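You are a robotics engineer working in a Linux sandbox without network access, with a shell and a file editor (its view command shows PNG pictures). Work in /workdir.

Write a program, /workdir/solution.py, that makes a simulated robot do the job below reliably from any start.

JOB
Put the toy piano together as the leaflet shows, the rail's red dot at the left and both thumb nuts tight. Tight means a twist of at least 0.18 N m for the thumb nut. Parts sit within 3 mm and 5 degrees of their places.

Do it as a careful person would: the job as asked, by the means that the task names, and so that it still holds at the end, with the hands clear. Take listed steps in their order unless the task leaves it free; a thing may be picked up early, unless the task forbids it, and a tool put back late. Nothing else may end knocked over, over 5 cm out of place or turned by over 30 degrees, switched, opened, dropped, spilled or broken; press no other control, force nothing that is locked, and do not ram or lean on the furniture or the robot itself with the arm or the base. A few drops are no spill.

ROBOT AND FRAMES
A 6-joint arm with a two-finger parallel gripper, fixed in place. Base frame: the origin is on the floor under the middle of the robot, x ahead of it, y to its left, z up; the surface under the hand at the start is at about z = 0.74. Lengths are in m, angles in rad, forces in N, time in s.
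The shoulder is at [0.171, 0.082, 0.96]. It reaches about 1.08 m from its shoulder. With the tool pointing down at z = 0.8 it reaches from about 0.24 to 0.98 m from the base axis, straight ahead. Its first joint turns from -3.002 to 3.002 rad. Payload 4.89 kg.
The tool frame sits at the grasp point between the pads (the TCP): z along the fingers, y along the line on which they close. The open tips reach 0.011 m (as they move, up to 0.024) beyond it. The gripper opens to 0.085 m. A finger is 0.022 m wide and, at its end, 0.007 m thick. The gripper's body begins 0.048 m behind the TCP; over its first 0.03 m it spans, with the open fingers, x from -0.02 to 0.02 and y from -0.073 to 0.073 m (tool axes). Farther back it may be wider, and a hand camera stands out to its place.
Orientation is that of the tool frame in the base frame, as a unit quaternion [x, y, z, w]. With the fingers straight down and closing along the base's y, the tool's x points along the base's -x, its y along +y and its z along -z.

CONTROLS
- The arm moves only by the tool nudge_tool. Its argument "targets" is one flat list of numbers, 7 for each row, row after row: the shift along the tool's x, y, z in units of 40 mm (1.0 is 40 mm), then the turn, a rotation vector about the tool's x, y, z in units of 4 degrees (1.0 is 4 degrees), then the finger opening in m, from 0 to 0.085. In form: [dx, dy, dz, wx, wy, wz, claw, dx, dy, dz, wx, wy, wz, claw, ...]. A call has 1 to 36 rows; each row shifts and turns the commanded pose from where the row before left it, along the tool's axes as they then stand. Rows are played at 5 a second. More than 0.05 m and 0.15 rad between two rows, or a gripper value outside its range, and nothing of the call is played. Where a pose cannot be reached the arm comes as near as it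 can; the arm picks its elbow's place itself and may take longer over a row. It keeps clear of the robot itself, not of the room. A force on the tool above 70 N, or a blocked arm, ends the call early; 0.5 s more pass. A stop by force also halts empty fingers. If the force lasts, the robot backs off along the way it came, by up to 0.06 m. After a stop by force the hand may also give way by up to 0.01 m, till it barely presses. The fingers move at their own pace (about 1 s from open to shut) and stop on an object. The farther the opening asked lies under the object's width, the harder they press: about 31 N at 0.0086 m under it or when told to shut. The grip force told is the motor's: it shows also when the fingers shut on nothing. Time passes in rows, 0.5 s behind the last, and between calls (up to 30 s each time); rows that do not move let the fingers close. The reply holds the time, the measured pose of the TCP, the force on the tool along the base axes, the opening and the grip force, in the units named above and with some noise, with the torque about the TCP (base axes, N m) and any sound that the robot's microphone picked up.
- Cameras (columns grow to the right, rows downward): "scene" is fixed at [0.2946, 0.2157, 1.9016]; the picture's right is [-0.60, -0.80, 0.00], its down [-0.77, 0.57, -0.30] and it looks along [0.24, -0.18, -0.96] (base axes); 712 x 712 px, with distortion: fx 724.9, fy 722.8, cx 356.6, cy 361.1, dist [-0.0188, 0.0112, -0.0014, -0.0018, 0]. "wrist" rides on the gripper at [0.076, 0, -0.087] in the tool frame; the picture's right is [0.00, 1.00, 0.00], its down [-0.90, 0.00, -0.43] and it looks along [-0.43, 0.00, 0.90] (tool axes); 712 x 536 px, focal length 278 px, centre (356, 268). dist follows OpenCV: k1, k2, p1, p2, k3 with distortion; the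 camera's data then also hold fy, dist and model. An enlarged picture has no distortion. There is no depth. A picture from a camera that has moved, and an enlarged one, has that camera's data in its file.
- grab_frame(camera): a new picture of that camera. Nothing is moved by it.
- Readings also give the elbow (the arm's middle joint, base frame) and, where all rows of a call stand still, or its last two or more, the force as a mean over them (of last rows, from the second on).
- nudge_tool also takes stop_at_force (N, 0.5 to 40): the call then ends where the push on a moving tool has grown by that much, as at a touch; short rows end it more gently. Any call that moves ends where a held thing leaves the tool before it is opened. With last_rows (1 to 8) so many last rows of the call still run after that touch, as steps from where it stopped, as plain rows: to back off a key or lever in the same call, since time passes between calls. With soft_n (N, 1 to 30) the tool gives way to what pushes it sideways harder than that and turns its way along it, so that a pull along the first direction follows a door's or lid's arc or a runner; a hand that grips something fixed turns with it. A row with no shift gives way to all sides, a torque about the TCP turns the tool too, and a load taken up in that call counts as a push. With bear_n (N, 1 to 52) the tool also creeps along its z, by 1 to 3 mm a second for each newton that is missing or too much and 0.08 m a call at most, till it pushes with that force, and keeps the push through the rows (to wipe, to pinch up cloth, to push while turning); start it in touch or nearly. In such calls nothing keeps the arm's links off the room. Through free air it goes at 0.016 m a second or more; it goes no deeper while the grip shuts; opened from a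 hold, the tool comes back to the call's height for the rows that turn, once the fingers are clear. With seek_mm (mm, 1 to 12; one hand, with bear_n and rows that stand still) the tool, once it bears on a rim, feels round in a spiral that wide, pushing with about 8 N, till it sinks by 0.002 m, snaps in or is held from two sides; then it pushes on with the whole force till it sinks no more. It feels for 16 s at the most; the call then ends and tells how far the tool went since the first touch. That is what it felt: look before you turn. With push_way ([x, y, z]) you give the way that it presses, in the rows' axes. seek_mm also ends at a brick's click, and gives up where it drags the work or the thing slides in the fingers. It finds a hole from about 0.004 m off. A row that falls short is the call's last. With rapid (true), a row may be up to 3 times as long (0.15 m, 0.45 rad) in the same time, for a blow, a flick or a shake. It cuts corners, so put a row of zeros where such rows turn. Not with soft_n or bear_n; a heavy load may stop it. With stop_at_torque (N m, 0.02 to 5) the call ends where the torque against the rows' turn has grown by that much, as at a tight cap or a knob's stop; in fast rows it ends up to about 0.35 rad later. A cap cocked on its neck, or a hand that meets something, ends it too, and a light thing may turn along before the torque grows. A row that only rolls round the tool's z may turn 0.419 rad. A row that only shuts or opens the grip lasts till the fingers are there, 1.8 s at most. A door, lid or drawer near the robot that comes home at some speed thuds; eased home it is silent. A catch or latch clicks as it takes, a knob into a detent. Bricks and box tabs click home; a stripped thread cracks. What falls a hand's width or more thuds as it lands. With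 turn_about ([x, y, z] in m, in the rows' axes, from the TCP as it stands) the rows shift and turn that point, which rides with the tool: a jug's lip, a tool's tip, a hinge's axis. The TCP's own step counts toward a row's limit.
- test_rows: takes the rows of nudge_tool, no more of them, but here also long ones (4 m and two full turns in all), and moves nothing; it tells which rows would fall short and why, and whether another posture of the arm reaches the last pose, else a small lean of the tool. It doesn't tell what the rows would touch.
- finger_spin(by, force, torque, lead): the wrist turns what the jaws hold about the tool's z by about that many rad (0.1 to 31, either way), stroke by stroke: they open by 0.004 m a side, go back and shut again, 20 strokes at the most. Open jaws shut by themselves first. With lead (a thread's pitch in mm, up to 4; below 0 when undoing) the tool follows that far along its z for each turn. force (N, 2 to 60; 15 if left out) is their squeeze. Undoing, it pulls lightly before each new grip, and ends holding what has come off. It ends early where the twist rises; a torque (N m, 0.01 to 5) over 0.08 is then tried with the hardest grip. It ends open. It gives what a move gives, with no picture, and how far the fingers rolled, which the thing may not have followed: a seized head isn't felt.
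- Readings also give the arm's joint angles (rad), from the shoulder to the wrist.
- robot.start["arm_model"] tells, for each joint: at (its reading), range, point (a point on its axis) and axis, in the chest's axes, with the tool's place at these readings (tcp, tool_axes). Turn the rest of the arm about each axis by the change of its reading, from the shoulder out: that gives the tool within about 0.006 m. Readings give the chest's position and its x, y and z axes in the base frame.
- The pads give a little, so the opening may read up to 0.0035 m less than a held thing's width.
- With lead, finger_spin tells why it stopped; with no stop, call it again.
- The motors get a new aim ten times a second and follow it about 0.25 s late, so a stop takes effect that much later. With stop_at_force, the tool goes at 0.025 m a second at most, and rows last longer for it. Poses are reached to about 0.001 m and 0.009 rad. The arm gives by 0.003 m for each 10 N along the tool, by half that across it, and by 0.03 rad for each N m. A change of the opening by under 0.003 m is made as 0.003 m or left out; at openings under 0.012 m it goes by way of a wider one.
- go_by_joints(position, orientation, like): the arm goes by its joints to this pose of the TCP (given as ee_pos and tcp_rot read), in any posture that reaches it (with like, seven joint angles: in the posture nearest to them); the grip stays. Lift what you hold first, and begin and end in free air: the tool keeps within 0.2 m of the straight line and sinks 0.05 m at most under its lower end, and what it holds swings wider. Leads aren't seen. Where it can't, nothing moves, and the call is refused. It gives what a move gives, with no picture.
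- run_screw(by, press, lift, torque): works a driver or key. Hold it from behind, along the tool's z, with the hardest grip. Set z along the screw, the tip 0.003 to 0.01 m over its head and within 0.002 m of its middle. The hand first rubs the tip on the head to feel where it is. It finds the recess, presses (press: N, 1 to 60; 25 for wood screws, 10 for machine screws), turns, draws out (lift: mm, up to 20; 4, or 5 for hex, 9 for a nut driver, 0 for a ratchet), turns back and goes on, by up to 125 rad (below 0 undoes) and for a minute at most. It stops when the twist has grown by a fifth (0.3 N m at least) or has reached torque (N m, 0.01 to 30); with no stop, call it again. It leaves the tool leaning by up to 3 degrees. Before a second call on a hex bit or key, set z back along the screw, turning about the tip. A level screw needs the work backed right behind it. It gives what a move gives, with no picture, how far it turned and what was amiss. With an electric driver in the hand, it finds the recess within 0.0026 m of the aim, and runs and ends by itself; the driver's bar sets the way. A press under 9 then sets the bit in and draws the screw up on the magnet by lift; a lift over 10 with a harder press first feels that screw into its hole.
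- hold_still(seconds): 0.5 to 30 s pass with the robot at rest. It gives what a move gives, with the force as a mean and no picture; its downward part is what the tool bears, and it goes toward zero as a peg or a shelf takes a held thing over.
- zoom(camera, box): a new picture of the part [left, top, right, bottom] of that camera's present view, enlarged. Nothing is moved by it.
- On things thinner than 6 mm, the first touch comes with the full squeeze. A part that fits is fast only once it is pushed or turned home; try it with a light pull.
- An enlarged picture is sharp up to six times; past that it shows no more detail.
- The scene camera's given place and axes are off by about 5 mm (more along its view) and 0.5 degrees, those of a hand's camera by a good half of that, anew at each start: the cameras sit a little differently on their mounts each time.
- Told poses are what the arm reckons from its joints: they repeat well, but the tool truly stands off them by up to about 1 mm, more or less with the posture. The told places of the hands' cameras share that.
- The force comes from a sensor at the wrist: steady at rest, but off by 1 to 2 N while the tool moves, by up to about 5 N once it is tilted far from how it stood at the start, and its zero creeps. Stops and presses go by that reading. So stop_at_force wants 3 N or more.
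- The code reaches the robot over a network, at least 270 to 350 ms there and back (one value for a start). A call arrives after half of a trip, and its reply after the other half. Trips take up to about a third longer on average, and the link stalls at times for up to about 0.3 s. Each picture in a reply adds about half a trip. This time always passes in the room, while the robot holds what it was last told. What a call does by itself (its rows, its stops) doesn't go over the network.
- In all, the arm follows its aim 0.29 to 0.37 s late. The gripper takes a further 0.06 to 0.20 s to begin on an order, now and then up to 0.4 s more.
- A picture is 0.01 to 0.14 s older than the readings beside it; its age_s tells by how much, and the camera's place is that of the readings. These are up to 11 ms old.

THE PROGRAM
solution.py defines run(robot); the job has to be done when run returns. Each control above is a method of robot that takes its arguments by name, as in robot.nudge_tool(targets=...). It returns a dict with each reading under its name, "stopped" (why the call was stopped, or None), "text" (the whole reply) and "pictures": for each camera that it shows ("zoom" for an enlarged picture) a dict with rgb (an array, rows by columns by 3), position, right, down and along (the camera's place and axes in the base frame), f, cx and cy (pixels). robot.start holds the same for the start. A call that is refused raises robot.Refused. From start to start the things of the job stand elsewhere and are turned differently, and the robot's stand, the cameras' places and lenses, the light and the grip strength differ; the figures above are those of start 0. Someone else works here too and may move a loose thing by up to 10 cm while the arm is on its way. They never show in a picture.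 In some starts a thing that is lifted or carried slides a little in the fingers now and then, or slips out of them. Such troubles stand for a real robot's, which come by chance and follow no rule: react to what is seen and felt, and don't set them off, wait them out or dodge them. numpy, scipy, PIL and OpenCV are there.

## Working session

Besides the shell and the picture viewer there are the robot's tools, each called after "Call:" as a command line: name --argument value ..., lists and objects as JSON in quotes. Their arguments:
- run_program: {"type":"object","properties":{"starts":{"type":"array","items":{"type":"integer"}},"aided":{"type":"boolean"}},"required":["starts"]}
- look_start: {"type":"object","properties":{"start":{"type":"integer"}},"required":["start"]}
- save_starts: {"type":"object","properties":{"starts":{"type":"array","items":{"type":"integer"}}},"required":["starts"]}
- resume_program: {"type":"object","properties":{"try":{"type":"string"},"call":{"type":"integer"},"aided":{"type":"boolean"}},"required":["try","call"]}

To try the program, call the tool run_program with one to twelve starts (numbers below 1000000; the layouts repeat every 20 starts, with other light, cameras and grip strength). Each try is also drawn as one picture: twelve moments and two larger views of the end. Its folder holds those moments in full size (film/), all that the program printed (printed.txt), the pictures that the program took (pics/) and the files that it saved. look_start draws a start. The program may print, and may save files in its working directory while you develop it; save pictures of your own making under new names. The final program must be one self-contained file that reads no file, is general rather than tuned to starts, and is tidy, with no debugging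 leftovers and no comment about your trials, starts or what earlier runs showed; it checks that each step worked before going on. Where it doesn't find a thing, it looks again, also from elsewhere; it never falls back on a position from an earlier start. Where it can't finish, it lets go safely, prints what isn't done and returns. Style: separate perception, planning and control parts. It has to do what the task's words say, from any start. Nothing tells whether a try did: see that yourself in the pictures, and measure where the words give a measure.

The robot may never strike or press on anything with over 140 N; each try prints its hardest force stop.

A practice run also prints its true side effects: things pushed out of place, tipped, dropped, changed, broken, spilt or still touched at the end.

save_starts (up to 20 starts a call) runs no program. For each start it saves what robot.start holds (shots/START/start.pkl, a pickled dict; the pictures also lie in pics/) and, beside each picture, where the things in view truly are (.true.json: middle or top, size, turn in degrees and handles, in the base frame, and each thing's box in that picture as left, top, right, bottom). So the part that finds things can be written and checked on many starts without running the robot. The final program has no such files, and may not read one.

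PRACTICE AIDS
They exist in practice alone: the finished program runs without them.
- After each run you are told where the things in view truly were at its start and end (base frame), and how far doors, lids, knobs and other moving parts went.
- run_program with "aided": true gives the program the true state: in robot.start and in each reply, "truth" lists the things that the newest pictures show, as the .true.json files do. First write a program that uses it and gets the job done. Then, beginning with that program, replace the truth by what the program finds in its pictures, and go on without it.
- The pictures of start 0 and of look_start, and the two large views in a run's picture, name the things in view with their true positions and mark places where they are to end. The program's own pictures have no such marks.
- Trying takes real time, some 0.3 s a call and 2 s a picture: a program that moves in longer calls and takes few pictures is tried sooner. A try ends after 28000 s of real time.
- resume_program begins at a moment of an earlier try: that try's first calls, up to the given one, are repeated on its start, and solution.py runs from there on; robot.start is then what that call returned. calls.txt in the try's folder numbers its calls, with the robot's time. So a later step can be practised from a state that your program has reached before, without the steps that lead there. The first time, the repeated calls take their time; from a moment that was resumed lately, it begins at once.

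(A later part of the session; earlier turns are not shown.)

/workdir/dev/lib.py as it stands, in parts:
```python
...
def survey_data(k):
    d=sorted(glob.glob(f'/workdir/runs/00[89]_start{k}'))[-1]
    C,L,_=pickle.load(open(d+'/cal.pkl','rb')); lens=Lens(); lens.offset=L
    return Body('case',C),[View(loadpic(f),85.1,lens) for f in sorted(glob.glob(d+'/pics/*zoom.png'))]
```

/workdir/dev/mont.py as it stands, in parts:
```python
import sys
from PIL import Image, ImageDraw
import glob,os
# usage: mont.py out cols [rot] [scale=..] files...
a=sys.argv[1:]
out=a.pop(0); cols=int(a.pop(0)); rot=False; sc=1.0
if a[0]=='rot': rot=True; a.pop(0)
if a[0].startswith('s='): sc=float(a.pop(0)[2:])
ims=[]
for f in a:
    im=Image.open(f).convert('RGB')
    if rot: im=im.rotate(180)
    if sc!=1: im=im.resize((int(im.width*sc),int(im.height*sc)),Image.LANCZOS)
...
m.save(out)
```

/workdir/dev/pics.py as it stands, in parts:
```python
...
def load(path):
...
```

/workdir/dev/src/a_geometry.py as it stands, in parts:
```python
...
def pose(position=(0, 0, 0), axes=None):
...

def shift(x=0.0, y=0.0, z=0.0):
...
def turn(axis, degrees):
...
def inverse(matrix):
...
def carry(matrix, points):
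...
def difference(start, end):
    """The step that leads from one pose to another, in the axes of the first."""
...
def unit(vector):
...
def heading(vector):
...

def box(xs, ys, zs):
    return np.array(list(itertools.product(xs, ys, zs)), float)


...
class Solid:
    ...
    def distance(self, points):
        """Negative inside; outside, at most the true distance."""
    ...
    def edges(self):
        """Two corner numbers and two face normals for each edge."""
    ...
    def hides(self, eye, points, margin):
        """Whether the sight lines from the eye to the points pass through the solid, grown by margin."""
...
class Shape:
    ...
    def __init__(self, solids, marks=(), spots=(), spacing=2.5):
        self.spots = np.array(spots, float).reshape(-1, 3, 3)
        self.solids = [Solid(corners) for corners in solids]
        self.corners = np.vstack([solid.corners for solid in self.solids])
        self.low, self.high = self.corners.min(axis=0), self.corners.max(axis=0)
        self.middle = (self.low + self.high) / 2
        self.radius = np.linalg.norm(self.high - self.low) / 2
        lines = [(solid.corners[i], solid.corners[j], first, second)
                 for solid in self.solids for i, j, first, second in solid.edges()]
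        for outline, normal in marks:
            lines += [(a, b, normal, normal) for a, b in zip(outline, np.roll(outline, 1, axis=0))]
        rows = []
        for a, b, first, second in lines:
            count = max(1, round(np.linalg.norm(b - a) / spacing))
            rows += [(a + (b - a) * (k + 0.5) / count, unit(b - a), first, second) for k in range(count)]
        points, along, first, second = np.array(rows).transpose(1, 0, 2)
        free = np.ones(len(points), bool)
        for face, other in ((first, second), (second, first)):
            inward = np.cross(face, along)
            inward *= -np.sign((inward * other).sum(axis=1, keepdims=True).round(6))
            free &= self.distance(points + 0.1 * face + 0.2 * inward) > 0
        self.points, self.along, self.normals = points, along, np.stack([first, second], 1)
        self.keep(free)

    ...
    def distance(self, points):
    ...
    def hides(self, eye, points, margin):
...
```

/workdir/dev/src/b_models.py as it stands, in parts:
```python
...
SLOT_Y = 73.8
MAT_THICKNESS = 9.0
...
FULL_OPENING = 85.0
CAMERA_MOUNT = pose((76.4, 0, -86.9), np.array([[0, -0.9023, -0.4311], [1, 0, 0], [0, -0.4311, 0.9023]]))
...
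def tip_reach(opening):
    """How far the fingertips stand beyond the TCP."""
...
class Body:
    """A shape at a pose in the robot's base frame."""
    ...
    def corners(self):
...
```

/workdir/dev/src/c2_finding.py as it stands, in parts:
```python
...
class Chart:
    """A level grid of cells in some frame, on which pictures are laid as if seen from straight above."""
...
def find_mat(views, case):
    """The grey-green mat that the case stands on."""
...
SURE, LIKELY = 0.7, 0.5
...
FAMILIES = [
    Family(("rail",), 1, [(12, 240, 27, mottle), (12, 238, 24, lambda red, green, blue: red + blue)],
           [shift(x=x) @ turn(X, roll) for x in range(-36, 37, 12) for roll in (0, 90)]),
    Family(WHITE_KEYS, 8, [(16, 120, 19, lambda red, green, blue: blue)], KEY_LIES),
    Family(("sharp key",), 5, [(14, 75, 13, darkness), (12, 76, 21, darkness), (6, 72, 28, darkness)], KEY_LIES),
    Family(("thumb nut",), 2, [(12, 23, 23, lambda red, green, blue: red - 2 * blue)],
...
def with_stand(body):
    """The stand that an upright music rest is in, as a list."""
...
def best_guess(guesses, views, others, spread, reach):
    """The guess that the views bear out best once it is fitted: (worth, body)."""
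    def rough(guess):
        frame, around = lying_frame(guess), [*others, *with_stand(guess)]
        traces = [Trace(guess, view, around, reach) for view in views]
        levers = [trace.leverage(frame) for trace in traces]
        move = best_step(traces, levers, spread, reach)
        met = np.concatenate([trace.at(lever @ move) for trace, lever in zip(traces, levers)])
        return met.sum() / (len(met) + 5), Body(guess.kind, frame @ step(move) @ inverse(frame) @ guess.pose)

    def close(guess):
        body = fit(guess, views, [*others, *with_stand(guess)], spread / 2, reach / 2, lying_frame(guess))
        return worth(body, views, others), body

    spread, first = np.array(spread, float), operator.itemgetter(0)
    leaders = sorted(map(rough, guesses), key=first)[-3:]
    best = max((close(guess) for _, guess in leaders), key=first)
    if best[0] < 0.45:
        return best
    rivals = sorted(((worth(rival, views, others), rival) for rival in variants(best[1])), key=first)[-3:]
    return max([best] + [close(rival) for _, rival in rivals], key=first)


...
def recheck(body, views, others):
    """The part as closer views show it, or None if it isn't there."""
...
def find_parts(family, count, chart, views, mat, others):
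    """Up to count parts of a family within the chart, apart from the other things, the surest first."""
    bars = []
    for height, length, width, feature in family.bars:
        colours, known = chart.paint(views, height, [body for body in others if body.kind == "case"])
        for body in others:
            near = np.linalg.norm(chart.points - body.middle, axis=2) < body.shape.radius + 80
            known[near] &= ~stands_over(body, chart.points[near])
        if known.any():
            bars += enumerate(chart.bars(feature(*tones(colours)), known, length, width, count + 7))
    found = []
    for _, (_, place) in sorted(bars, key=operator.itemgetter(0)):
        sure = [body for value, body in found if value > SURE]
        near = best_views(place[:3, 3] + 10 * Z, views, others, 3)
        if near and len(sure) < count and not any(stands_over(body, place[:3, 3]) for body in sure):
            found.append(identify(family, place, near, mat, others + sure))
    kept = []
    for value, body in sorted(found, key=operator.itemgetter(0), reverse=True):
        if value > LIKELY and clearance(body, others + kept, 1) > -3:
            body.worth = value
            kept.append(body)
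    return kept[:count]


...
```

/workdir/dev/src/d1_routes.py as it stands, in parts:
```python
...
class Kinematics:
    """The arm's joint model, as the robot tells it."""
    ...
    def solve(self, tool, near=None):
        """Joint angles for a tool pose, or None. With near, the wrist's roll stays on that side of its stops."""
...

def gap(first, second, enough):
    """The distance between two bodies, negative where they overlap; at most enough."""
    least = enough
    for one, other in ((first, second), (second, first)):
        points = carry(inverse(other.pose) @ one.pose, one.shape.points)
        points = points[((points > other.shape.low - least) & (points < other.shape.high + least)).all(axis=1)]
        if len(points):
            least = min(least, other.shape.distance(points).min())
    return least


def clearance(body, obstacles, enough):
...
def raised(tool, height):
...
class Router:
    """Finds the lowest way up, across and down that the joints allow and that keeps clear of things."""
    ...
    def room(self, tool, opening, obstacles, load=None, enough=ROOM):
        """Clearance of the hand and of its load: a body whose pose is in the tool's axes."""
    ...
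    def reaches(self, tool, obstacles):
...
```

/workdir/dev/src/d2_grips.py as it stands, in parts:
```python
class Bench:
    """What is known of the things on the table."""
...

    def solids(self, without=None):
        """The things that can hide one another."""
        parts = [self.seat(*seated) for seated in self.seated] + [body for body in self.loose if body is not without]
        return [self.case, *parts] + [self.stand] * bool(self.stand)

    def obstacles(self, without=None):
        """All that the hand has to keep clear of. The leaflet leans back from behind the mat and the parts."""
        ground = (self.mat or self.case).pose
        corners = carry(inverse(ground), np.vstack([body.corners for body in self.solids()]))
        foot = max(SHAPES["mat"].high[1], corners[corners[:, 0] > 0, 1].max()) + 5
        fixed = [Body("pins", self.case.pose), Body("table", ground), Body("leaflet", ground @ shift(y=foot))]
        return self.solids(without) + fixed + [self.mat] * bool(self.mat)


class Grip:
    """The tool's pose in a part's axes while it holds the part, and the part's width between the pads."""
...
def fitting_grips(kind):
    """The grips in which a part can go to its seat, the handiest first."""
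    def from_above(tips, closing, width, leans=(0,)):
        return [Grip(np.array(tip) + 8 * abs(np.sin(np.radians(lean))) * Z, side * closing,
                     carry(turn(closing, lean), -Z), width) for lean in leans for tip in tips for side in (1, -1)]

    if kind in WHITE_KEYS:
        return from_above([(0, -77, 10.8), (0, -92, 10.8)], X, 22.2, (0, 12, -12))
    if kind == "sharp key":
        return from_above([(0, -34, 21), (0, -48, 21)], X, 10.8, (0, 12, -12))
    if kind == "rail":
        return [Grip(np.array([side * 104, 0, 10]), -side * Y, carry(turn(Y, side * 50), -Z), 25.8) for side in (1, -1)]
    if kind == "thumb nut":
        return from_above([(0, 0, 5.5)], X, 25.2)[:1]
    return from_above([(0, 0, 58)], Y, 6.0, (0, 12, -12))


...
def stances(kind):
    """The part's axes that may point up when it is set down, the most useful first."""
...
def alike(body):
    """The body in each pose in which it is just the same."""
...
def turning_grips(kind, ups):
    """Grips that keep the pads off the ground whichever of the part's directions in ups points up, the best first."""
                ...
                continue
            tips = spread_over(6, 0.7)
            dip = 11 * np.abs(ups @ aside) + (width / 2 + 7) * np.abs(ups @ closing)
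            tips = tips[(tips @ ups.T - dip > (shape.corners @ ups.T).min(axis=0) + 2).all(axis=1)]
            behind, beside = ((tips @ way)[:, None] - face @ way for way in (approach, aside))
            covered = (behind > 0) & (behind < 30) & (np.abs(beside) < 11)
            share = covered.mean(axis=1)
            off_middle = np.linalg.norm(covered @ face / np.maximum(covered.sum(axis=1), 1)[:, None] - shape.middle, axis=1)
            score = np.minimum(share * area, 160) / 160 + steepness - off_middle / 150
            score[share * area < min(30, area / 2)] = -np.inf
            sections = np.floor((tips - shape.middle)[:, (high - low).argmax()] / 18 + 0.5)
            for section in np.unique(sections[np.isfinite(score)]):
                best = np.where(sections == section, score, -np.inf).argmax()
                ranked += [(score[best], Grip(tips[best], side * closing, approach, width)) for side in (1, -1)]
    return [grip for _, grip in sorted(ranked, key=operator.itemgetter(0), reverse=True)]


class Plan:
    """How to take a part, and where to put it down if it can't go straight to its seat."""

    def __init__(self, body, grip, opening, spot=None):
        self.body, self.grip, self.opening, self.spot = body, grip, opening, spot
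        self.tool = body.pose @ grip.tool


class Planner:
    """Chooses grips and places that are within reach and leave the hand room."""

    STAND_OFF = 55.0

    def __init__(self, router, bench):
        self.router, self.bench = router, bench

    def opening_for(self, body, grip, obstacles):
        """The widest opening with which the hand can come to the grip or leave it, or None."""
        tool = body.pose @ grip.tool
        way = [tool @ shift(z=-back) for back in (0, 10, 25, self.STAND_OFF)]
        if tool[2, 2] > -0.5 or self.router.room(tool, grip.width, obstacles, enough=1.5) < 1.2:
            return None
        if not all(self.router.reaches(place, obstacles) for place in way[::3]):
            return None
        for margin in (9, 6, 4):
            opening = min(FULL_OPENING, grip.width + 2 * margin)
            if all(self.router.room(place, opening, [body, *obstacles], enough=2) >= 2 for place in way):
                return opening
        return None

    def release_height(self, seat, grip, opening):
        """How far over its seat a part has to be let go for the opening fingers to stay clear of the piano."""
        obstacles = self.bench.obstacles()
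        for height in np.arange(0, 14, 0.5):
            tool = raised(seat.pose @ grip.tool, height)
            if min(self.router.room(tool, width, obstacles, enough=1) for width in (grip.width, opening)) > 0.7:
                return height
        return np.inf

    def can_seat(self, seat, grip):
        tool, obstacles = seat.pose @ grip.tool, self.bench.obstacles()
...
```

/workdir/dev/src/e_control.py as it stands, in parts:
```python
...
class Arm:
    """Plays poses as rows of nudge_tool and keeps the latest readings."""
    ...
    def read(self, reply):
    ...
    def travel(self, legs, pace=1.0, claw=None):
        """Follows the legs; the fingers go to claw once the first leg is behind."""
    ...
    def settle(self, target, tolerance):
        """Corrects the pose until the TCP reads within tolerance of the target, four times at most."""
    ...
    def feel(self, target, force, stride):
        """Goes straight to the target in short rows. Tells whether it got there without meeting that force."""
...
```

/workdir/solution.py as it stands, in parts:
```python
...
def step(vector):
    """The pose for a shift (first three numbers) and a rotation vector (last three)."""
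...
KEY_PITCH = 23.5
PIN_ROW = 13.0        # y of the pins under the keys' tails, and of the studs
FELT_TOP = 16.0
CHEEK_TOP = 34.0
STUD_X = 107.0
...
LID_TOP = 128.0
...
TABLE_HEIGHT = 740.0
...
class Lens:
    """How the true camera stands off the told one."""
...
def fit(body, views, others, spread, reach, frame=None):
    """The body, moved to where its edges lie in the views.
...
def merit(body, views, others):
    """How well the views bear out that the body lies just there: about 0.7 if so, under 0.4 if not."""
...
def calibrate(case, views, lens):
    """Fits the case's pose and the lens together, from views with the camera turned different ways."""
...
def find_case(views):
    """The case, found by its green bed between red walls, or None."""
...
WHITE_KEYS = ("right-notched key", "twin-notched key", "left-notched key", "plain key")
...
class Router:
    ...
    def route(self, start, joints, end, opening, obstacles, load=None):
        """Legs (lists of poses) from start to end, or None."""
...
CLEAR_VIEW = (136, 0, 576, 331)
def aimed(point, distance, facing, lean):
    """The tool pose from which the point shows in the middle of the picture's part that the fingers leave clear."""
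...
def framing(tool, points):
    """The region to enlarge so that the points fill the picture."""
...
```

```bash
cd /workdir; mkdir -p backup; cp -r dev/src backup/src_01; cat > /tmp/t11.py <<'E'
exec(open('/workdir/dev/lib.py').read())
for k in map(int,sys.argv[1:]):
    case,views=survey_data(k); mat=find_mat(views,case); f=f'/tmp/bench{k}.pkl'
    bench=Bench(case); bench.mat=mat
    bench.loose=[Body(*a) for a in pickle.load(open(f,'rb'))]
    bench.stand=with_stand(bench.loose[-1])[0]
    kin=Kinematics(pickle.load(open(f'/workdir/shots/{k%20}/start.pkl','rb'))); R=Router(kin); pl=Planner(R,bench); print('==',k, case.pose[:3,3], heading(case.pose[:3,1]))
    rail=bench.loose[0]; print(difference(case.pose,rail.pose))
    seat=bench.seat('rail',shift(0,13,34))
    for g in fitting_grips('rail'):
        for b,obs in ((rail,bench.obstacles(without=rail)),(seat,bench.obstacles())):
            T=b.pose@g.tool
            print(carry(inverse(case.pose),T[:3,3]),case.pose[:3,:3].T@T[:3,0],kin.solve(T) is not None,R.reaches(T,obs),{o.kind:round(c,1) for o in obs if (c:=R.room(T,g.width+5,[o]))<10})
E
OMP_NUM_THREADS=1 python3 /tmp/t11.py 127 135 109
```

```text
== 127 [ 604.22 -490.24  749.11] -44.950083187282466
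[292.16  73.95   0.85   1.21  -0.04  -6.3 ]
[413.41  60.04  25.93] [ 0.64 -0.05 -0.77] False False {'left-notched key': np.float64(9.2), 'mat': np.float64(2.5)}
[122.04  13.    59.13] [ 0.64 -0.   -0.77] True True {'case': np.float64(2.1)}
[170.81  86.81  26.03] [-0.64  0.09 -0.77] True False {'case': np.float64(-33.3), 'pins': np.float64(8.9), 'leaflet': np.float64(0.6), 'mat': np.float64(2.6)}
[-122.04   13.     59.13] [-0.64  0.   -0.77] True True {'case': np.float64(2.1)}
== 135 [ 429.53 -526.21  750.23] -45.078075510687455
[357.36 106.44   1.56  -0.45  -1.52 173.91]
[235.86 118.95  26.18] [-0.63  0.08 -0.77] True False {'case': np.float64(-12.9), 'leaflet': np.float64(-6.7), 'mat': np.float64(2.6)}
[122.04  13.    59.13] [ 0.64 -0.   -0.77] True True {'case': np.float64(2.1)}
[478.55  93.06  27.2 ] [ 0.64 -0.06 -0.76] False False {'mat': np.float64(5.1)}
[-122.04   13.     59.13] [-0.64  0.   -0.77] True True {'case': np.float64(2.1)}
== 109 [ 497.47 -525.74  748.74] -45.19259822825944
[279.57  46.99   0.82   1.25   0.12  -0.01]
[401.65  46.43  25.69] [ 0.64  0.02 -0.77] False False {'twin-notched key': np.float64(7.5), 'mat': np.float64(2.4)}
[122.04  13.    59.13] [ 0.64 -0.   -0.77] True True {'case': np.float64(2.1)}
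[157.58  46.45  26.2 ] [-0.64  0.02 -0.76] True False {'case': np.float64(-34.8), 'pins': np.float64(2.3), 'mat': np.float64(2.8)}
[-122.04   13.     59.13] [-0.64  0.   -0.77] True True {'case': np.float64(2.1)}
```

```bash
cd /workdir; cat > /tmp/t12.py <<'E'
exec(open('/workdir/dev/lib.py').read())
for k,x,y in ((125,-264,84),(128,-250,23),(125,-272,-66),(127,-400,70)):
    case,views=survey_data(k); mat=find_mat(views,case); f=f'/tmp/bench{k}.pkl'
    bench=Bench(case); bench.mat=mat
    bench.loose=[Body(*a) for a in pickle.load(open(f,'rb'))]
    bench.stand=with_stand(bench.loose[-1])[0]
    kin=Kinematics(pickle.load(open(f'/workdir/shots/{k%20}/start.pkl','rb'))); R=Router(kin); pl=Planner(R,bench); print('==',k, case.pose[:3,3], heading(case.pose[:3,1]))
    part=min([b for b in bench.loose if k!=127 or b.kind=='thumb nut'],key=lambda b:np.linalg.norm(carry(inverse(case.pose),b.middle)[:2]-(x,y))); print(part.kind,difference(case.pose,part.pose),part.middle)
    obs=bench.obstacles(without=part)
    for g in fitting_grips(part.kind)[:4]:
        for b in alike(part)[::2]:
            T=b.pose@g.tool
            print(carry(inverse(case.pose),T[:3,3]),case.pose[:3,:3].T@T[:3,0],kin.solve(T) is not None,kin.solve(T@shift(z=-55)) is not None,R.reaches(T,obs),{o.kind:float(round(c,1)) for o in obs if (c:=R.room(T,g.width+8,[o]))<4})
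E
OMP_NUM_THREADS=1 python3 /tmp/t12.py; python3 dev/mont.py /tmp/m.png 2 s=.75 shots/5/pics/000_scene.png shots/8/pics/000_scene.png
```

```text
== 125 [628.82  80.2  747.9 ] 0.24503110760899188
thumb nut [-263.94   84.21   -0.71    0.54   -0.22 -161.74] [711.91 344.55 755.07]
[-264.15   84.26   28.37] [ 0.31 -0.95  0.  ] True True True {}
[-264.15   84.26   28.37] [ 0.98 -0.2   0.01] True True True {'music rest': -5.5, 'stand': -0.3}
[-264.15   84.26   28.37] [0.67 0.75 0.  ] True True True {'music rest': -7.1, 'stand': 1.1}
[-264.15   84.26   28.37] [-0.31  0.95 -0.  ] False False False {}
[-264.15   84.26   28.37] [-0.98  0.2  -0.01] True True True {'music rest': -5.5, 'stand': -0.3}
[-264.15   84.26   28.37] [-0.67 -0.75 -0.  ] True True True {'music rest': -7.1, 'stand': 1.1}
== 128 [ 464.11 -561.47  749.05] -44.73025975516405
right-notched key [-201.91   22.49    0.83    0.92    1.12  -91.  ] [ 656.49 -400.17  758.42]
[-278.83   23.06   35.55] [ 1.   -0.02 -0.  ] True True True {'twin-notched key': 1.8, 'music rest': -4.8, 'stand': 0.2}
[-278.83   23.06   35.55] [-1.    0.02  0.  ] True True True {'twin-notched key': 1.8, 'music rest': -4.8, 'stand': 0.2}
[-293.83   23.33   35.59] [ 1.   -0.02 -0.  ] True True True {'music rest': -7.4, 'stand': 0.2}
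[-293.83   23.33   35.59] [-1.    0.02  0.  ] True True True {'music rest': -7.4, 'stand': 0.2}
== 125 [628.82  80.2  747.9 ] 0.24503110760899188
twin-notched key [-269.82  -17.64    0.2     0.09   -0.22   -1.99] [561.94 351.44 756.65]
[-272.63  -94.65   34.61] [0.03 1.   0.  ] True True True {'left-notched key': 1.0}
[-272.63  -94.65   34.61] [-0.03 -1.   -0.  ] True True True {'left-notched key': 1.0}
[-273.15 -109.64   34.58] [0.03 1.   0.  ] True True True {'left-notched key': 0.7}
[-273.15 -109.64   34.58] [-0.03 -1.   -0.  ] True True True {'left-notched key': 0.7}
== 127 [ 604.22 -490.24  749.11] -44.950083187282466
thumb nut [-447.04   81.54    0.06   -1.58   -0.87  -95.82] [ 977.85 -231.67  756.9 ]
[-446.77   82.31   29.13] [ 0.99 -0.1  -0.01] False False False {}
[-446.77   82.31   29.13] [ 0.59  0.81 -0.03] False False False {}
[-446.77   82.31   29.13] [-0.41  0.91 -0.02] False False False {}
[-446.77   82.31   29.13] [-0.99  0.1   0.01] False False False {}
[-446.77   82.31   29.13] [-0.59 -0.81  0.03] False False False {}
[-446.77   82.31   29.13] [ 0.41 -0.91  0.02] False False False {}
```

View /tmp/m.png

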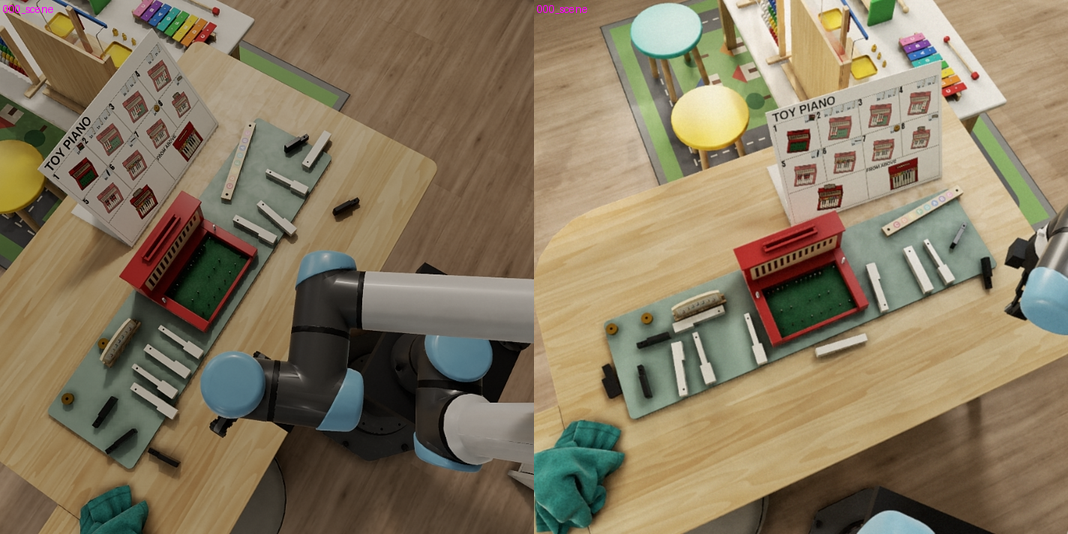

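```bash
cd /workdir; python3 - <<'E'
import re
p='dev/src/d2_grips.py'; s=open(p).read()
s=s.replace("for tip in tips for side in (1, -1)]\n\n    if kind in WHITE","for tip in tips for side in (-1, 1)]\n\n    if kind in WHITE")
s=s.replace("""        return [Grip(np.array([side * 104, 0, 10]), -side * Y, carry(turn(Y, side * 50), -Z), 25.8) for side in (1, -1)]""",
"""        return [Grip(np.array([side * 104, 0, 8.5]), side * Y, carry(turn(Y, side * lean), -Z), 25.8)
                for lean in (38, 48) for side in (1, -1)]""")
s=s.replace("score = np.minimum(share * area, 160) / 160 + steepness - off_middle / 150",
"""off_pad = np.abs((beside * covered).sum(axis=1)) / np.maximum(covered.sum(axis=1), 1)
            score = np.minimum(share * area, 160) / 160 + steepness - off_middle / 150 - off_pad / 100""")
a=s.index("class Plan:")
s=s[:a]+'''class Plan:
    """How to take a part, and where to put it down if it can't go straight to its seat."""

    def __init__(self, body, grip, tool, opening):
        self.body, self.grip, self.tool, self.opening, self.spot = body, grip, tool, opening, None


class Planner:
    """Chooses grips and places that are within reach and leave the hand room."""

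    STAND_OFF, GREATEST_DROP = 55.0, 9.0

    def __init__(self, router, bench):
        self.router, self.bench = router, bench

    def approach(self, body, grip, obstacles, roll=0):
        """The widest way for the hand to come to the grip or leave it, leaning sideways by roll, or None."""
        tips = shift(z=tip_reach(grip.width) - 3)
        tool = body.pose @ grip.tool @ tips @ turn(X, roll) @ inverse(tips)
        way = [tool @ shift(z=-back) for back in (0, 10, 25, self.STAND_OFF)]
        if tool[2, 2] > -0.5 or self.router.room(tool, grip.width, obstacles, enough=1.5) < 1.2:
            return None
        if not all(self.router.reaches(place, obstacles) for place in way[::3]):
            return None
        for margin in (9, 6, 4):
            opening = min(FULL_OPENING, grip.width + 2 * margin)
            if all(self.router.room(place, opening, [body, *obstacles], enough=2) >= 2 for place in way):
                return Plan(body, grip, tool, opening)
        return None

    def release_height(self, seat, load, width):
        """How far over its seat a held part has to be let go for the opening fingers to stay clear of the piano."""
        obstacles = self.bench.obstacles()
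        for height in np.arange(0, 14, 0.5):
            tool = raised(seat.pose @ inverse(load), height)
            if min(self.router.room(tool, opening, obstacles, enough=1) for opening in (width, width + 5)) > 0.7:
                return height
        return np.inf

    def can_seat(self, seat, load, width):
        tool, obstacles = seat.pose @ inverse(load), self.bench.obstacles()
        return (all(self.router.reaches(raised(tool, height), obstacles) for height in (0, 45))
                and self.release_height(seat, load, width) <= self.GREATEST_DROP)

    def straight_to(self, seat, part, obstacles, rolls):
        """A plan that takes the part to its seat in one grip, or None."""
        for grip, roll in itertools.product(fitting_grips(part.kind), rolls):
            bodies = [body for body in alike(part) if abs((body.pose @ grip.tool)[2, 1]) < 0.3]
            plan = first(self.approach(body, grip, obstacles, roll) for body in self.handiest(bodies, grip))
            if plan and self.can_seat(seat, inverse(grip.tool), grip.width):
                return plan
        return None

    def handiest(self, bodies, grip):
        """The poses in the order of how plainly the camera sees the part, and how little the wrist has to turn."""
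        def awkwardness(body):
            tool = body.pose @ grip.tool
            eye, outward = carry(tool @ shift(z=-self.STAND_OFF), CAMERA_MOUNT[:3, 3]), unit(tool[:3, 3] * (1, 1, 0))
            hidden = np.any([other.hides(eye, carry(body.pose, body.shape.points[::8]), 0)
                             for other in self.bench.solids() if other.kind != body.kind], axis=0).mean()
            return 8 * hidden + 4 * abs(tool[2, 1]) + tool[:3, 0] @ outward / 4

        return sorted(bodies, key=awkwardness)

    def by_way_of_table(self, seat, part, obstacles, rolls):
        """A plan that sets the part down in the open, upright or nearer to upright, or None."""
        for up in stances(part.kind):
            for body in sorted(alike(part), key=lambda body: abs(body.pose[2, 0]))[:6]:
                if up[2] == 0 and body.pose[2, :3] @ up > 0.7:
                    continue
                for grip, roll in itertools.product(turning_grips(body.kind, np.array([body.pose[2, :3], up])), rolls):
                    plan = self.approach(body, grip, obstacles, roll)
                    if plan:
                        plan.spot = self.free_spot(seat, body, grip, up, obstacles)
                        if plan.spot:
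                            return plan
        return None

    def free_spot(self, seat, body, grip, up, obstacles):
        """The part standing on the bare table before the mat, where that grip can leave it, or None."""
        mat = self.bench.mat
        level = pose(axes=Rotation.align_vectors([Z], [body.pose[:3, :3] @ up])[0].as_matrix() @ body.pose[:3, :3])
        places = carry(mat.pose, box(range(-330, 331, 55), (-190, -240), [-MAT_THICKNESS]))
        standing = [thing for thing in obstacles if thing.kind != "table"]
        middle = (body.middle + 2 * self.bench.case.middle) / 3
        for place in sorted(places, key=lambda place: np.linalg.norm(place - middle)):
            for angle in (0, 45, -45, 90, -90, 135, -135, 180):
                spot = Body(body.kind, pose(place) @ turn(Z, angle) @ level @ pose(-body.shape.middle))
                spot.pose = raised(spot.pose, place[2] - spot.corners[:, 2].min())
                if clearance(spot, standing, 30) >= 30 and self.approach(spot, grip, obstacles):
                    if seat is None or up[2] == 0 or self.straight_to(seat, spot, obstacles, [0]):
                        return spot
        return None

    def next_move(self, seat):
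        """The loose part to take next for a seat and the plan for it, or None."""
        parts = sorted((part for part in self.bench.loose if part.kind == seat.kind),
                       key=lambda part: np.linalg.norm(part.middle - seat.middle) - 400 * min(part.worth, SURE))
        for rolls, way, part in itertools.product(([0], [9, -9]), (self.straight_to, self.by_way_of_table), parts):
            plan = way(seat, part, self.bench.obstacles(without=[part]), rolls)
            if plan:
                return part, plan
        for part in parts:
            beside = [other for other in self.bench.loose if other is not part and other.kind != "music rest"]
            for other in sorted(beside, key=lambda other: gap(part, other, 60)):
                plan = gap(part, other, 60) < 45 and self.by_way_of_table(
                    None, other, self.bench.obstacles(without=[other]), [0, 9, -9])
                if plan:
                    return other, plan
        return None
'''
s=s.replace("def solids(self, without=None):","def solids(self, without=()):").replace("if body is not without]","if body not in without]").replace("def obstacles(self, without=None):","def obstacles(self, without=()):")
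open(p,'w').write(s)

p='dev/src/a_geometry.py'; s=open(p).read()
s=s.replace('''def box(xs, ys, zs):''','''def first(items):
    return next(filter(None, items), None)


def box(xs, ys, zs):''')
s=s.replace("for i, j, first, second in solid.edges()]","for i, j, one, other in solid.edges()]").replace("solid.corners[j], first, second)","solid.corners[j], one, other)")
s=s.replace("for a, b, first, second in lines:","for a, b, one, other in lines:").replace("unit(b - a), first, second) for","unit(b - a), one, other) for")
s=s.replace("points, along, first, second = np.array(rows)","points, along, one, other = np.array(rows)")
s=s.replace("""        for face, other in ((first, second), (second, first)):
            inward = np.cross(face, along)
            inward *= -np.sign((inward * other)""","""        for face, neighbour in ((one, other), (other, one)):
            inward = np.cross(face, along)
            inward *= -np.sign((inward * neighbour)""").replace("np.stack([first, second], 1)","np.stack([one, other], 1)")
open(p,'w').write(s)

p='dev/src/c2_finding.py'; s=open(p).read()
s=s.replace("spread, first = np.array(spread, float), operator.itemgetter(0)","spread, score = np.array(spread, float), operator.itemgetter(0)").replace("key=first","key=score")
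s=s.replace("if value > LIKELY and clearance(body, others + kept, 1) > -3:","if value > LIKELY and not any(overlap(body, other) for other in others + kept):")
s+='''

def overlap(one, other):
    """Whether two bodies can't both be there."""
    cores = carry(one.pose, [solid.corners.mean(axis=0) for solid in one.shape.solids])
    return other.distance(cores).min() < -1 or clearance(one, [other], 1) < -3
'''
open(p,'w').write(s)
p='dev/src/d1_routes.py'; s=open(p).read()
s=s.replace('''def gap(first, second, enough):''','''def gap(a, b, enough):''').replace("((first, second), (second, first))","((a, b), (b, a))")
open(p,'w').write(s)
E
grep -n "first" dev/src/*.py | grep -v '"""' ; rm /tmp/bench*.pkl
cat > /tmp/t10.py <<'E'
exec(open('/workdir/dev/lib.py').read())
for k in map(int,sys.argv[1:]):
    case,views=survey_data(k); mat=find_mat(views,case); f=f'/tmp/bench{k}.pkl'
    bench=Bench(case); bench.mat=mat
    if not os.path.exists(f):
        ch=Chart(case.pose,(-580,580),(-340,170),1.5)
        for fam in FAMILIES: bench.loose+=find_parts(fam,fam.count,ch,views,mat,bench.solids())
        pickle.dump([(b.kind,b.pose) for b in bench.loose],open(f,'wb'))
    bench.loose=[Body(*a) for a in pickle.load(open(f,'rb'))]
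    bench.stand=with_stand(bench.loose[-1])[0]
    kin=Kinematics(pickle.load(open(f'/workdir/shots/{k%20}/start.pkl','rb'))); pl=Planner(Router(kin),bench); print('==',k,len(bench.loose))
    seats={'rail':shift(0,13,34),'thumb nut':shift(-107,13,60),'music rest':shift(0,SLOT_Y,128),'sharp key':shift(0,13,16)}
    for b in bench.loose:
        t=time.time(); seat=bench.seat(b.kind,seats.get(b.kind,shift(-82.25,13,16))); obs=bench.obstacles(without=[b]); p=None
        for rolls,way in itertools.product(([0],[9,-9]),(pl.straight_to,pl.by_way_of_table)):
            p=way(seat,b,obs,rolls)
            if p: break
        if not p or p.spot or rolls!=[0] or p.opening<p.grip.width+17 or time.time()-t>1:
            print(b.kind,carry(inverse(case.pose),b.middle).round(),rolls,p and (p.opening,p.grip.width,carry(p.grip.tool,(0,0,tip_reach(p.grip.width))).round(1),p.grip.tool[:3,2],p.spot and (p.spot.pose[2,:3],carry(inverse(case.pose),p.spot.middle).round())),round(time.time()-t,1))
E
export OMP_NUM_THREADS=1; (python3 /tmp/t10.py 127 128 135 136 > /tmp/o1 2>&1 &  python3 /tmp/t10.py 109 125 132 102 > /tmp/o2 2>&1; wait); cat /tmp/o1 /tmp/o2 | sed 's/array//g; s/np.float64//g; s/  */ /g'
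```

```text
dev/src/a_geometry.py:69:def first(items):
dev/src/d2_grips.py:164:            plan = first(self.approach(body, grip, obstacles, roll) for body in self.handiest(bodies, grip))
dev/src/e_control.py:31:        for first in range(0, len(rows), self.CALL_ROWS):
dev/src/e_control.py:32:            targets = np.ravel(rows[first:first + self.CALL_ROWS]).tolist()
== 127 17
rail [292. 74. 8.] [0] ((43.8), (25.8), ([0. , 0. , 2.6]), ([ 0., 0., -1.]), (([0., 0., 1.]), ([ 0., -202., -2.]))) 0.3
sharp key [-405. -146. 0.] [0] (85.0, (75.3), ([ -6.1, -25.8, 9.4]), ([ 0.59, 0. , -0.81]), (([0., 0., 1.]), ([-110., -202., 5.]))) 0.1
thumb nut [-447. 82. 8.] [0] ((43.2), (25.2), ([0. , 2.5, 5.4]), ([ 0. , 0.31, -0.95]), (([-0., 0., 1.]), ([-165., -202., -2.]))) 0.2
== 128 17
rail [359. 70. 8.] [0] ((43.8), (25.8), ([0. , 0. , 2.6]), ([ 0., 0., -1.]), (([ 0., -0., 1.]), ([ 109., -252., -2.]))) 0.2
twin-notched key [-150. -69. 9.] [0] (34.2, 22.2, ([ 0. , -77. , 10.8]), ([ 0., 0., -1.]), None) 0.1
right-notched key [-250. 23. 9.] [9, -9] None 1.4
left-notched key [ 25. -160. 1.] [0] ((28.8), (16.8), ([ 0. , -56.4, 8.4]), ([-0.71, -0.71, 0. ]), (([-0., 1., -0.]), ([ -1., -202., 51.]))) 0.1
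sharp key [-481. -29. -3.] [0] (85.0, (75.3), ([ 3. , -25.8, 11.3]), ([-0.81, 0. , -0.59]), (([-0., 0., 1.]), ([-166., -201., 5.]))) 0.1
== 135 17
rail [357. 106. 8.] [0] ((43.8), (25.8), ([0. , 0. , 2.6]), ([ 0., 0., -1.]), (([-0., -0., 1.]), ([ 110., -202., -2.]))) 0.1
sharp key [ 427. -151. -3.] [0] (85.0, (75.3), ([ 3.8, -25.8, 10.3]), ([-0.71, 0. , -0.71]), (([-0., -0., 1.]), ([ 165., -201., 5.]))) 0.1
thumb nut [-475. 55. 4.] [0] ((37.2), (25.2), ([ 0. , 3.9, 11.5]), ([ 0. , 0.81, -0.59]), (([ 0., -0., 1.]), ([-165., -202., -1.]))) 0.1
== 136 16
rail [280. 45. 8.] [0] ((43.8), (25.8), ([0. , 0. , 2.6]), ([ 0., 0., -1.]), (([-0., 0., 1.]), ([ 220., -202., -2.]))) 0.1
left-notched key [ -17. -158. 2.] [0] ((24.8), (16.8), ([ 0. , -56.4, 8.4]), ([-0.71, -0.71, 0. ]), (([ 0., 1., -0.]), ([ -0., -202., 51.]))) 0.0
== 109 17
rail [280. 47. 8.] [0] ((43.8), (25.8), ([0. , 0. , 2.6]), ([ 0., 0., -1.]), (([-0., -0., 1.]), ([ -54., -202., -2.]))) 0.3
left-notched key [-323. -66. 9.] [0] (30.2, 22.2, ([ 0. , -77. , 10.8]), ([ 0., 0., -1.]), None) 0.2
== 125 16
rail [314. 75. 7.] [0] ((43.8), (25.8), ([0. , 0. , 2.6]), ([ 0., 0., -1.]), (([0., 0., 1.]), ([ 221., -252., -3.]))) 0.2
left-notched key [-310. -91. 9.] [0] (30.2, 22.2, ([ 0. , -92. , 12.5]), ([ 0. , 0.21, -0.98]), None) 0.1
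twin-notched key [-272. -66. 9.] [9, -9] (30.2, 22.2, ([ 0. , -77. , 10.8]), ([ 0., 0., -1.]), None) 1.2
== 132 17
rail [453. 20. 8.] [0] (37.8, 25.8, ([-104. , 0. , 8.5]), ([ 0.62, 0. , -0.79]), None) 0.1
thumb nut [-469. 111. 4.] [0] ((43.2), (25.2), ([0. , 6.7, 8.5]), ([ 0. , 0.59, -0.81]), (([-0., 0., 1.]), ([-169., -203., -2.]))) 0.1
== 102 17
rail [280. 46. 8.] [0] ((43.8), (25.8), ([0. , 0. , 2.6]), ([ 0., 0., -1.]), (([ 0., -0., 1.]), ([ 110., -202., -2.]))) 0.1
thumb nut [-468. 110. 2.] [0] ((43.2), (25.2), ([0. , 2.5, 5.4]), ([ 0. , 0.31, -0.95]), (([0., 0., 1.]), ([-165., -202., -2.]))) 0.1
```

```bash
cd /workdir; sed -i 's/for first in range(0, len(rows), self.CALL_ROWS):/for start in range(0, len(rows), self.CALL_ROWS):/; s/rows\[first:first + self.CALL_ROWS\]/rows[start:start + self.CALL_ROWS]/' dev/src/e_control.py
cat > dev/src/f_job.py <<'E'


class Setback(Exception):
    """A step didn't go as planned."""


class Carrier:
    """Takes the hand, and the part in it, about the bench."""

    def __init__(self, robot):
        self.arm, self.router = Arm(robot), Router(Kinematics(robot.start))
        self.bench, self.load, self.width = None, None, None

    @property
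    def held(self):
        """The load where it is now."""
        return Body(self.load.kind, self.arm.tool @ self.load.pose)

    def try_to_go(self, target, claw=None):
        """Tells whether there was a route."""
        arm, obstacles = self.arm, self.bench.obstacles() if self.bench else []
        opening = self.width if self.load else max(arm.opening, claw or 0)
        legs = self.router.route(arm.tool, arm.joints, target, opening, obstacles, self.load)
        if legs and not arm.travel(legs, 0.7 if self.load else 1.0, claw):
            raise Setback(f"stopped on the way: {arm.stopped}")
        return bool(legs)

    def go(self, target, claw=None):
        if not self.try_to_go(target, claw):
            raise Setback("no route")

    def photograph(self, points, tool=None):
        """An enlarged view of the points."""
        return self.arm.photograph(framing(self.arm.tool, points), self.width)

    def view_from_afar(self, point, distance, facing, lean):
        """Brings the camera to bear on a point, that way or else from the robot's side. Tells whether it could."""
        outward = self.router.kinematics.bearing(point)
        ways = ((facing, lean), (facing + 20, lean), (outward, 8), (outward, 18), (outward, 30))
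        return any(self.try_to_go(aimed(point, distance, *way), FULL_OPENING) for way in ways)


class Scout:
    """Looks for things and keeps the bench up to date."""

    STATIONS = [(x, y, 0) for y, xs in ((-230, (-390, -130, 130, 390)), (-80, (480, 240, -240, -480)),
                                        (70, (-390, -190, 190, 390))) for x in xs]

    def __init__(self, carrier):
        self.carrier, self.arm = carrier, carrier.arm

    def find_piano(self):
        views = []
        for bearing in (-25, -70, 20):
            if self.carrier.view_from_afar(carry(turn(Z, bearing), (650, 0, TABLE_HEIGHT)), 600, bearing, -5):
                views.append(self.arm.photograph())
                case = find_case(views)
                if case:
                    break
        bench = self.carrier.bench = Bench(case)
        facing, views = heading(case.pose[:3, 1]), []
        for aside, lean in ((0, 5), (-65, 10), (0, 28), (65, 10), (0, -17)):
            if self.carrier.view_from_afar(carry(case.pose, (0, -30, 30)), 280, facing + aside, lean):
                views.append(self.carrier.photograph(case.corners))
        bench.case = calibrate(case, views, self.arm.lens)
        note("case", merit(bench.case, views, ()), difference(np.eye(4), self.arm.lens.offset))

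    def survey(self):
        bench, views = self.carrier.bench, []
        for station in carry(bench.case.pose, self.STATIONS):
            if self.carrier.view_from_afar(station, 330, heading(bench.case.pose[:3, 1]), -5):
                views.append(self.arm.photograph(CLEAR_VIEW))
        bench.mat = bench.mat or find_mat(views, bench.case)
        chart, bench.loose = Chart(bench.case.pose, (-580, 580), (-340, 170), 1.5), []
        for family in FAMILIES:
            count = family.count - sum(kind in family.kinds for kind, _ in bench.seated)
            if count:
                bench.loose += find_parts(family, count, chart, views, bench.mat, bench.solids())
        bench.stand = bench.stand or first(stand for body in bench.loose for stand in with_stand(body))
        note("found", len(bench.loose))


class Fitter:
    """Takes parts and puts them in their places."""

    def __init__(self, carrier):
        self.carrier, self.arm, self.bench = carrier, carrier.arm, carrier.bench
        self.planner = Planner(carrier.router, self.bench)

    def fetch(self, seat):
        """Ends holding a part for the seat."""
        for _ in range(8):
            move = self.planner.next_move(seat)
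            if move is None:
                raise Setback(f"no way to take a {seat.kind}")
            part, plan = move
            self.carrier.go(plan.tool @ shift(z=-Planner.STAND_OFF), plan.opening)
            view = self.carrier.photograph(part.corners)
            seen = recheck(part, [view], self.bench.solids(without=[part]))
            note("seen", seen and (seen.kind, seen.worth, difference(part.pose, seen.pose)))
            self.bench.loose.remove(part)
            if seen is None:
                raise Setback(f"the {part.kind} isn't where it was")
            same = min(alike(seen), key=lambda body: np.abs(difference(plan.body.pose, body.pose)[3:]).max())
            if seen.kind != part.kind or np.abs(difference(plan.body.pose, same.pose)).max() > 10:
                self.bench.loose.append(seen)
                continue
            self.take(same, plan.grip, same.pose @ inverse(plan.body.pose) @ plan.tool)
            if plan.spot is None:
                return
            self.set_down(plan.spot)
        raise Setback(f"couldn't get a {seat.kind}")

    def take(self, body, grip, tool):
        arm, carrier = self.arm, self.carrier
        arm.move(tool @ shift(z=-22), 0.6)
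        arm.settle(tool @ shift(z=-22), 0.9)
        if not arm.feel(tool, 8, 5):
            arm.move(arm.tool @ shift(z=-40), 0.5)
            raise Setback("the fingers met something")
        arm.settle(tool, 0.9)
        off = difference(tool, arm.tool) * (1, 0, 1, 0, 1, 0)
        arm.grip(max(0, grip.width - 9))
        note("take", off, arm.opening - grip.width, arm.force)
        if not -4.5 < arm.opening - grip.width < 2:
            arm.grip(min(FULL_OPENING, arm.opening + 10))
            arm.move(arm.tool @ shift(z=-40), 0.5)
            raise Setback("the grip failed")
        carrier.load, carrier.width = Body(body.kind, inverse(grip.tool @ step(off))), grip.width
        if not arm.move(raised(arm.tool, 25), 0.3):
            raise Setback(f"stopped on lifting: {arm.stopped}")

    def measure(self, with_case=False):
        """Finds how the load sits in the hand, and where the case stands."""
        carrier, bench = self.carrier, self.bench
        held = carrier.held
        around = held.corners
        if with_case:
            around = np.vstack([around + offset for offset in box((-25, 25), (-25, 25), (-20, 0))])
        view = carrier.photograph(around)
        held, solids = carrier.held, bench.solids()
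        pads = self.arm.tool @ shift(z=tip_reach(carrier.width) - 3)
        found = fit(held, [view], solids, (3, 0.5, 2, 1.5, 4, 1.5), 8, pads)
        value = merit(found, [view], solids)
        note("  held", value, difference(pads, found.pose @ inverse(held.pose) @ pads), self.arm.force)
        if value < 0.4:
            raise Setback(f"the {held.kind} isn't seen in the hand")
        carrier.load = Body(held.kind, inverse(self.arm.tool) @ found.pose)
        if with_case:
            case = fit(bench.case, [view], [found, *solids[1:]], (1.5, 1.5, 0.3, 0.02, 0.02, 0.3), 4)
            note("  case", merit(case, [view], [found, *solids[1:]]), difference(bench.case.pose, case.pose))
            bench.case = case

    def let_go(self, margin):
        carrier = self.carrier
        self.arm.grip(min(FULL_OPENING, carrier.width + 2 * margin))
        carrier.load = carrier.width = None

    def set_down(self, spot):
        arm, carrier = self.arm, self.carrier
        carrier.go(raised(spot.pose @ inverse(carrier.load.pose), 25))
        self.measure()
        tool = spot.pose @ inverse(carrier.load.pose)
        arm.move(raised(tool, 6), 0.4)
        touched = not arm.feel(raised(tool, -2), 4, 1)
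        note("  down", touched, difference(spot.pose, carrier.held.pose), arm.force)
        self.let_go(5)
        arm.move(arm.tool @ shift(z=-35), 0.4)
        spot.worth = SURE
        self.bench.loose.append(spot)

    def lower_into(self, place, entry):
        """Lowers the load into its seat from the height entry, at which it is just clear, and lets go."""
        arm, carrier, bench = self.arm, self.carrier, self.bench

        def over(height):
            return raised(bench.case.pose @ place @ inverse(carrier.load.pose), height)

        carrier.go(over(entry + 15))
        for _ in range(4):
            self.measure(with_case=True)
            arm.feel(over(entry), 5, 4)
            arm.settle(over(entry), 0.6)
            note("  aim", difference(bench.case.pose @ place, carrier.held.pose))
            height = self.planner.release_height(bench.seat(carrier.load.kind, place), carrier.load.pose, carrier.width)
            free = arm.feel(over(height + 0.5), 5, 1.5)
            note("  low", free, height, difference(bench.case.pose @ place, carrier.held.pose), arm.force, arm.torque)
            self.measure()
            lifted = carry(inverse(bench.case.pose @ place), carrier.held.corners) - carrier.load.shape.corners
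            note("  lifted", lifted.min(axis=0), lifted.max(axis=0))
            if lifted[:, 2].max() < height + 3:
                self.let_go(2.5)
                arm.move(arm.tool @ shift(z=-45), 0.4)
                return
            arm.move(raised(arm.tool, entry - height + 4), 0.3)
        raise Setback("it doesn't go in")

    def offset_from(self, seat):
        """How far the part at a seat is out of place, as a step, or None if it isn't seen there."""
        view = self.carrier.photograph(seat.corners)
        solids = self.bench.solids()
        found = fit(seat, [view], solids, (1, 1, 3, 3, 2, 1), 8)
        note("  check", merit(found, [view], solids), difference(seat.pose, found.pose))
        return difference(seat.pose, found.pose) if merit(found, [view], solids) > 0.4 else None


WHITE_ORDER = [WHITE_KEYS[k] for k in (0, 1, 2, 0, 1, 1, 2, 3)]
STEPS = ([(kind, shift((k - 3.5) * KEY_PITCH, PIN_ROW, FELT_TOP)) for k, kind in enumerate(WHITE_ORDER)]
         + [("sharp key", shift(k * KEY_PITCH, PIN_ROW, FELT_TOP)) for k in (-3, -2, 0, 1, 2)]
         + [("rail", shift(0, PIN_ROW, CHEEK_TOP))]
         + [("thumb nut", shift(x, PIN_ROW, CHEEK_TOP + 13.8)) for x in (-STUD_X, STUD_X)]
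         + [("music rest", shift(0, SLOT_Y, LID_TOP))])
E
cat > dev/devtools.py <<'E'

import pickle, os
np.set_printoptions(suppress=True, precision=1, linewidth=200)
def _fmt(a):
    if isinstance(a, np.ndarray): return '[' + ' '.join(f'{v:.1f}' if abs(a).max() > .5 else f'{v:.2f}' for v in a.ravel()) + ']'
    if isinstance(a, (float, np.floating)): return f'{a:.2f}'
    if isinstance(a, (tuple, list)): return ' '.join(map(_fmt, a))
    return str(a)
CALLS = [0]
def note(*a):
    with open('notes.txt', 'a') as f: f.write(f'{CALLS[0]} ' + _fmt(a) + '\n')
class Counting:
    def __init__(s, robot): s._r = robot; s.start = robot.start; s.Refused = robot.Refused
    def __getattr__(s, n):
        f = getattr(s._r, n)
        def g(**k):
            CALLS[0] += 1
            r = f(**k)
            if r.get('stopped'): note('   STOP', r['stopped'])
            s.last = r
            return r
        return g
def dump(c, name):
    b = c.bench; P = lambda x: x and (x.kind, x.pose, x.worth)
    pickle.dump(dict(calls=CALLS[0], kin=c.router.kinematics.__dict__, lens=c.arm.lens.offset, offset=c.arm.offset, claw=c.arm.claw, case=P(b.case), mat=P(b.mat), stand=P(b.stand), loose=[P(x) for x in b.loose], seated=b.seated, load=P(c.load), width=c.width,
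       arm={k: getattr(c.arm, k) for k in ('tool', 'joints', 'opening', 'force', 'torque', 'stopped')}), open(f'state_{name}.pkl', 'wb'))
    note('STATE', name)
def restore(robot, d):
    def B(t):
        if t is None: return None
        b = Body(t[0], t[1]); b.worth = t[2]; return b
    c = Carrier.__new__(Carrier); k = Kinematics.__new__(Kinematics); k.__dict__.update(d['kin']); c.router = Router(k)
    a = c.arm = Arm.__new__(Arm); a.robot = robot; a.lens = Lens(); a.lens.offset = d['lens']; a.offset = d['offset']; a.claw = d['claw']; a.__dict__.update(d['arm'])
    b = c.bench = Bench(B(d['case'])); b.mat = B(d['mat']); b.stand = B(d['stand']); b.loose = [B(x) for x in d['loose']]; b.seated = d['seated']; c.load = B(d['load']); c.width = d['width']; CALLS[0] = d['calls']
    return c
E
cat > dev/x1.py <<'E'

def run(robot):
    robot = Counting(robot)
    c = Carrier(robot); s = Scout(c); s.find_piano(); s.survey(); dump(c, 'survey'); f = Fitter(c)
    print(os.getcwd(), os.path.exists('/workdir/dev/lib.py'))
    for k, (kind, place) in enumerate(STEPS[:13]):
        note('==', k, kind)
        f.fetch(c.bench.seat(kind, place))
        f.lower_into(place, 20)
        f.offset_from(c.bench.seat(kind, place)); c.bench.seated.append((kind, place)); dump(c, k)
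E
cat > dev/build.sh <<'E'
#!/bin/bash
# build.sh [extra files...] : concatenates sources into solution.py
cd /workdir/dev
cat src/[a-f]*.py "$@" > ../solution.py
python3 -c "import ast;ast.parse(open('/workdir/solution.py').read())"
E
sed -i 's/\[a-e\]/[a-f]/' dev/lib.py; dev/build.sh devtools.py x1.py
```

```text
(no output)
```

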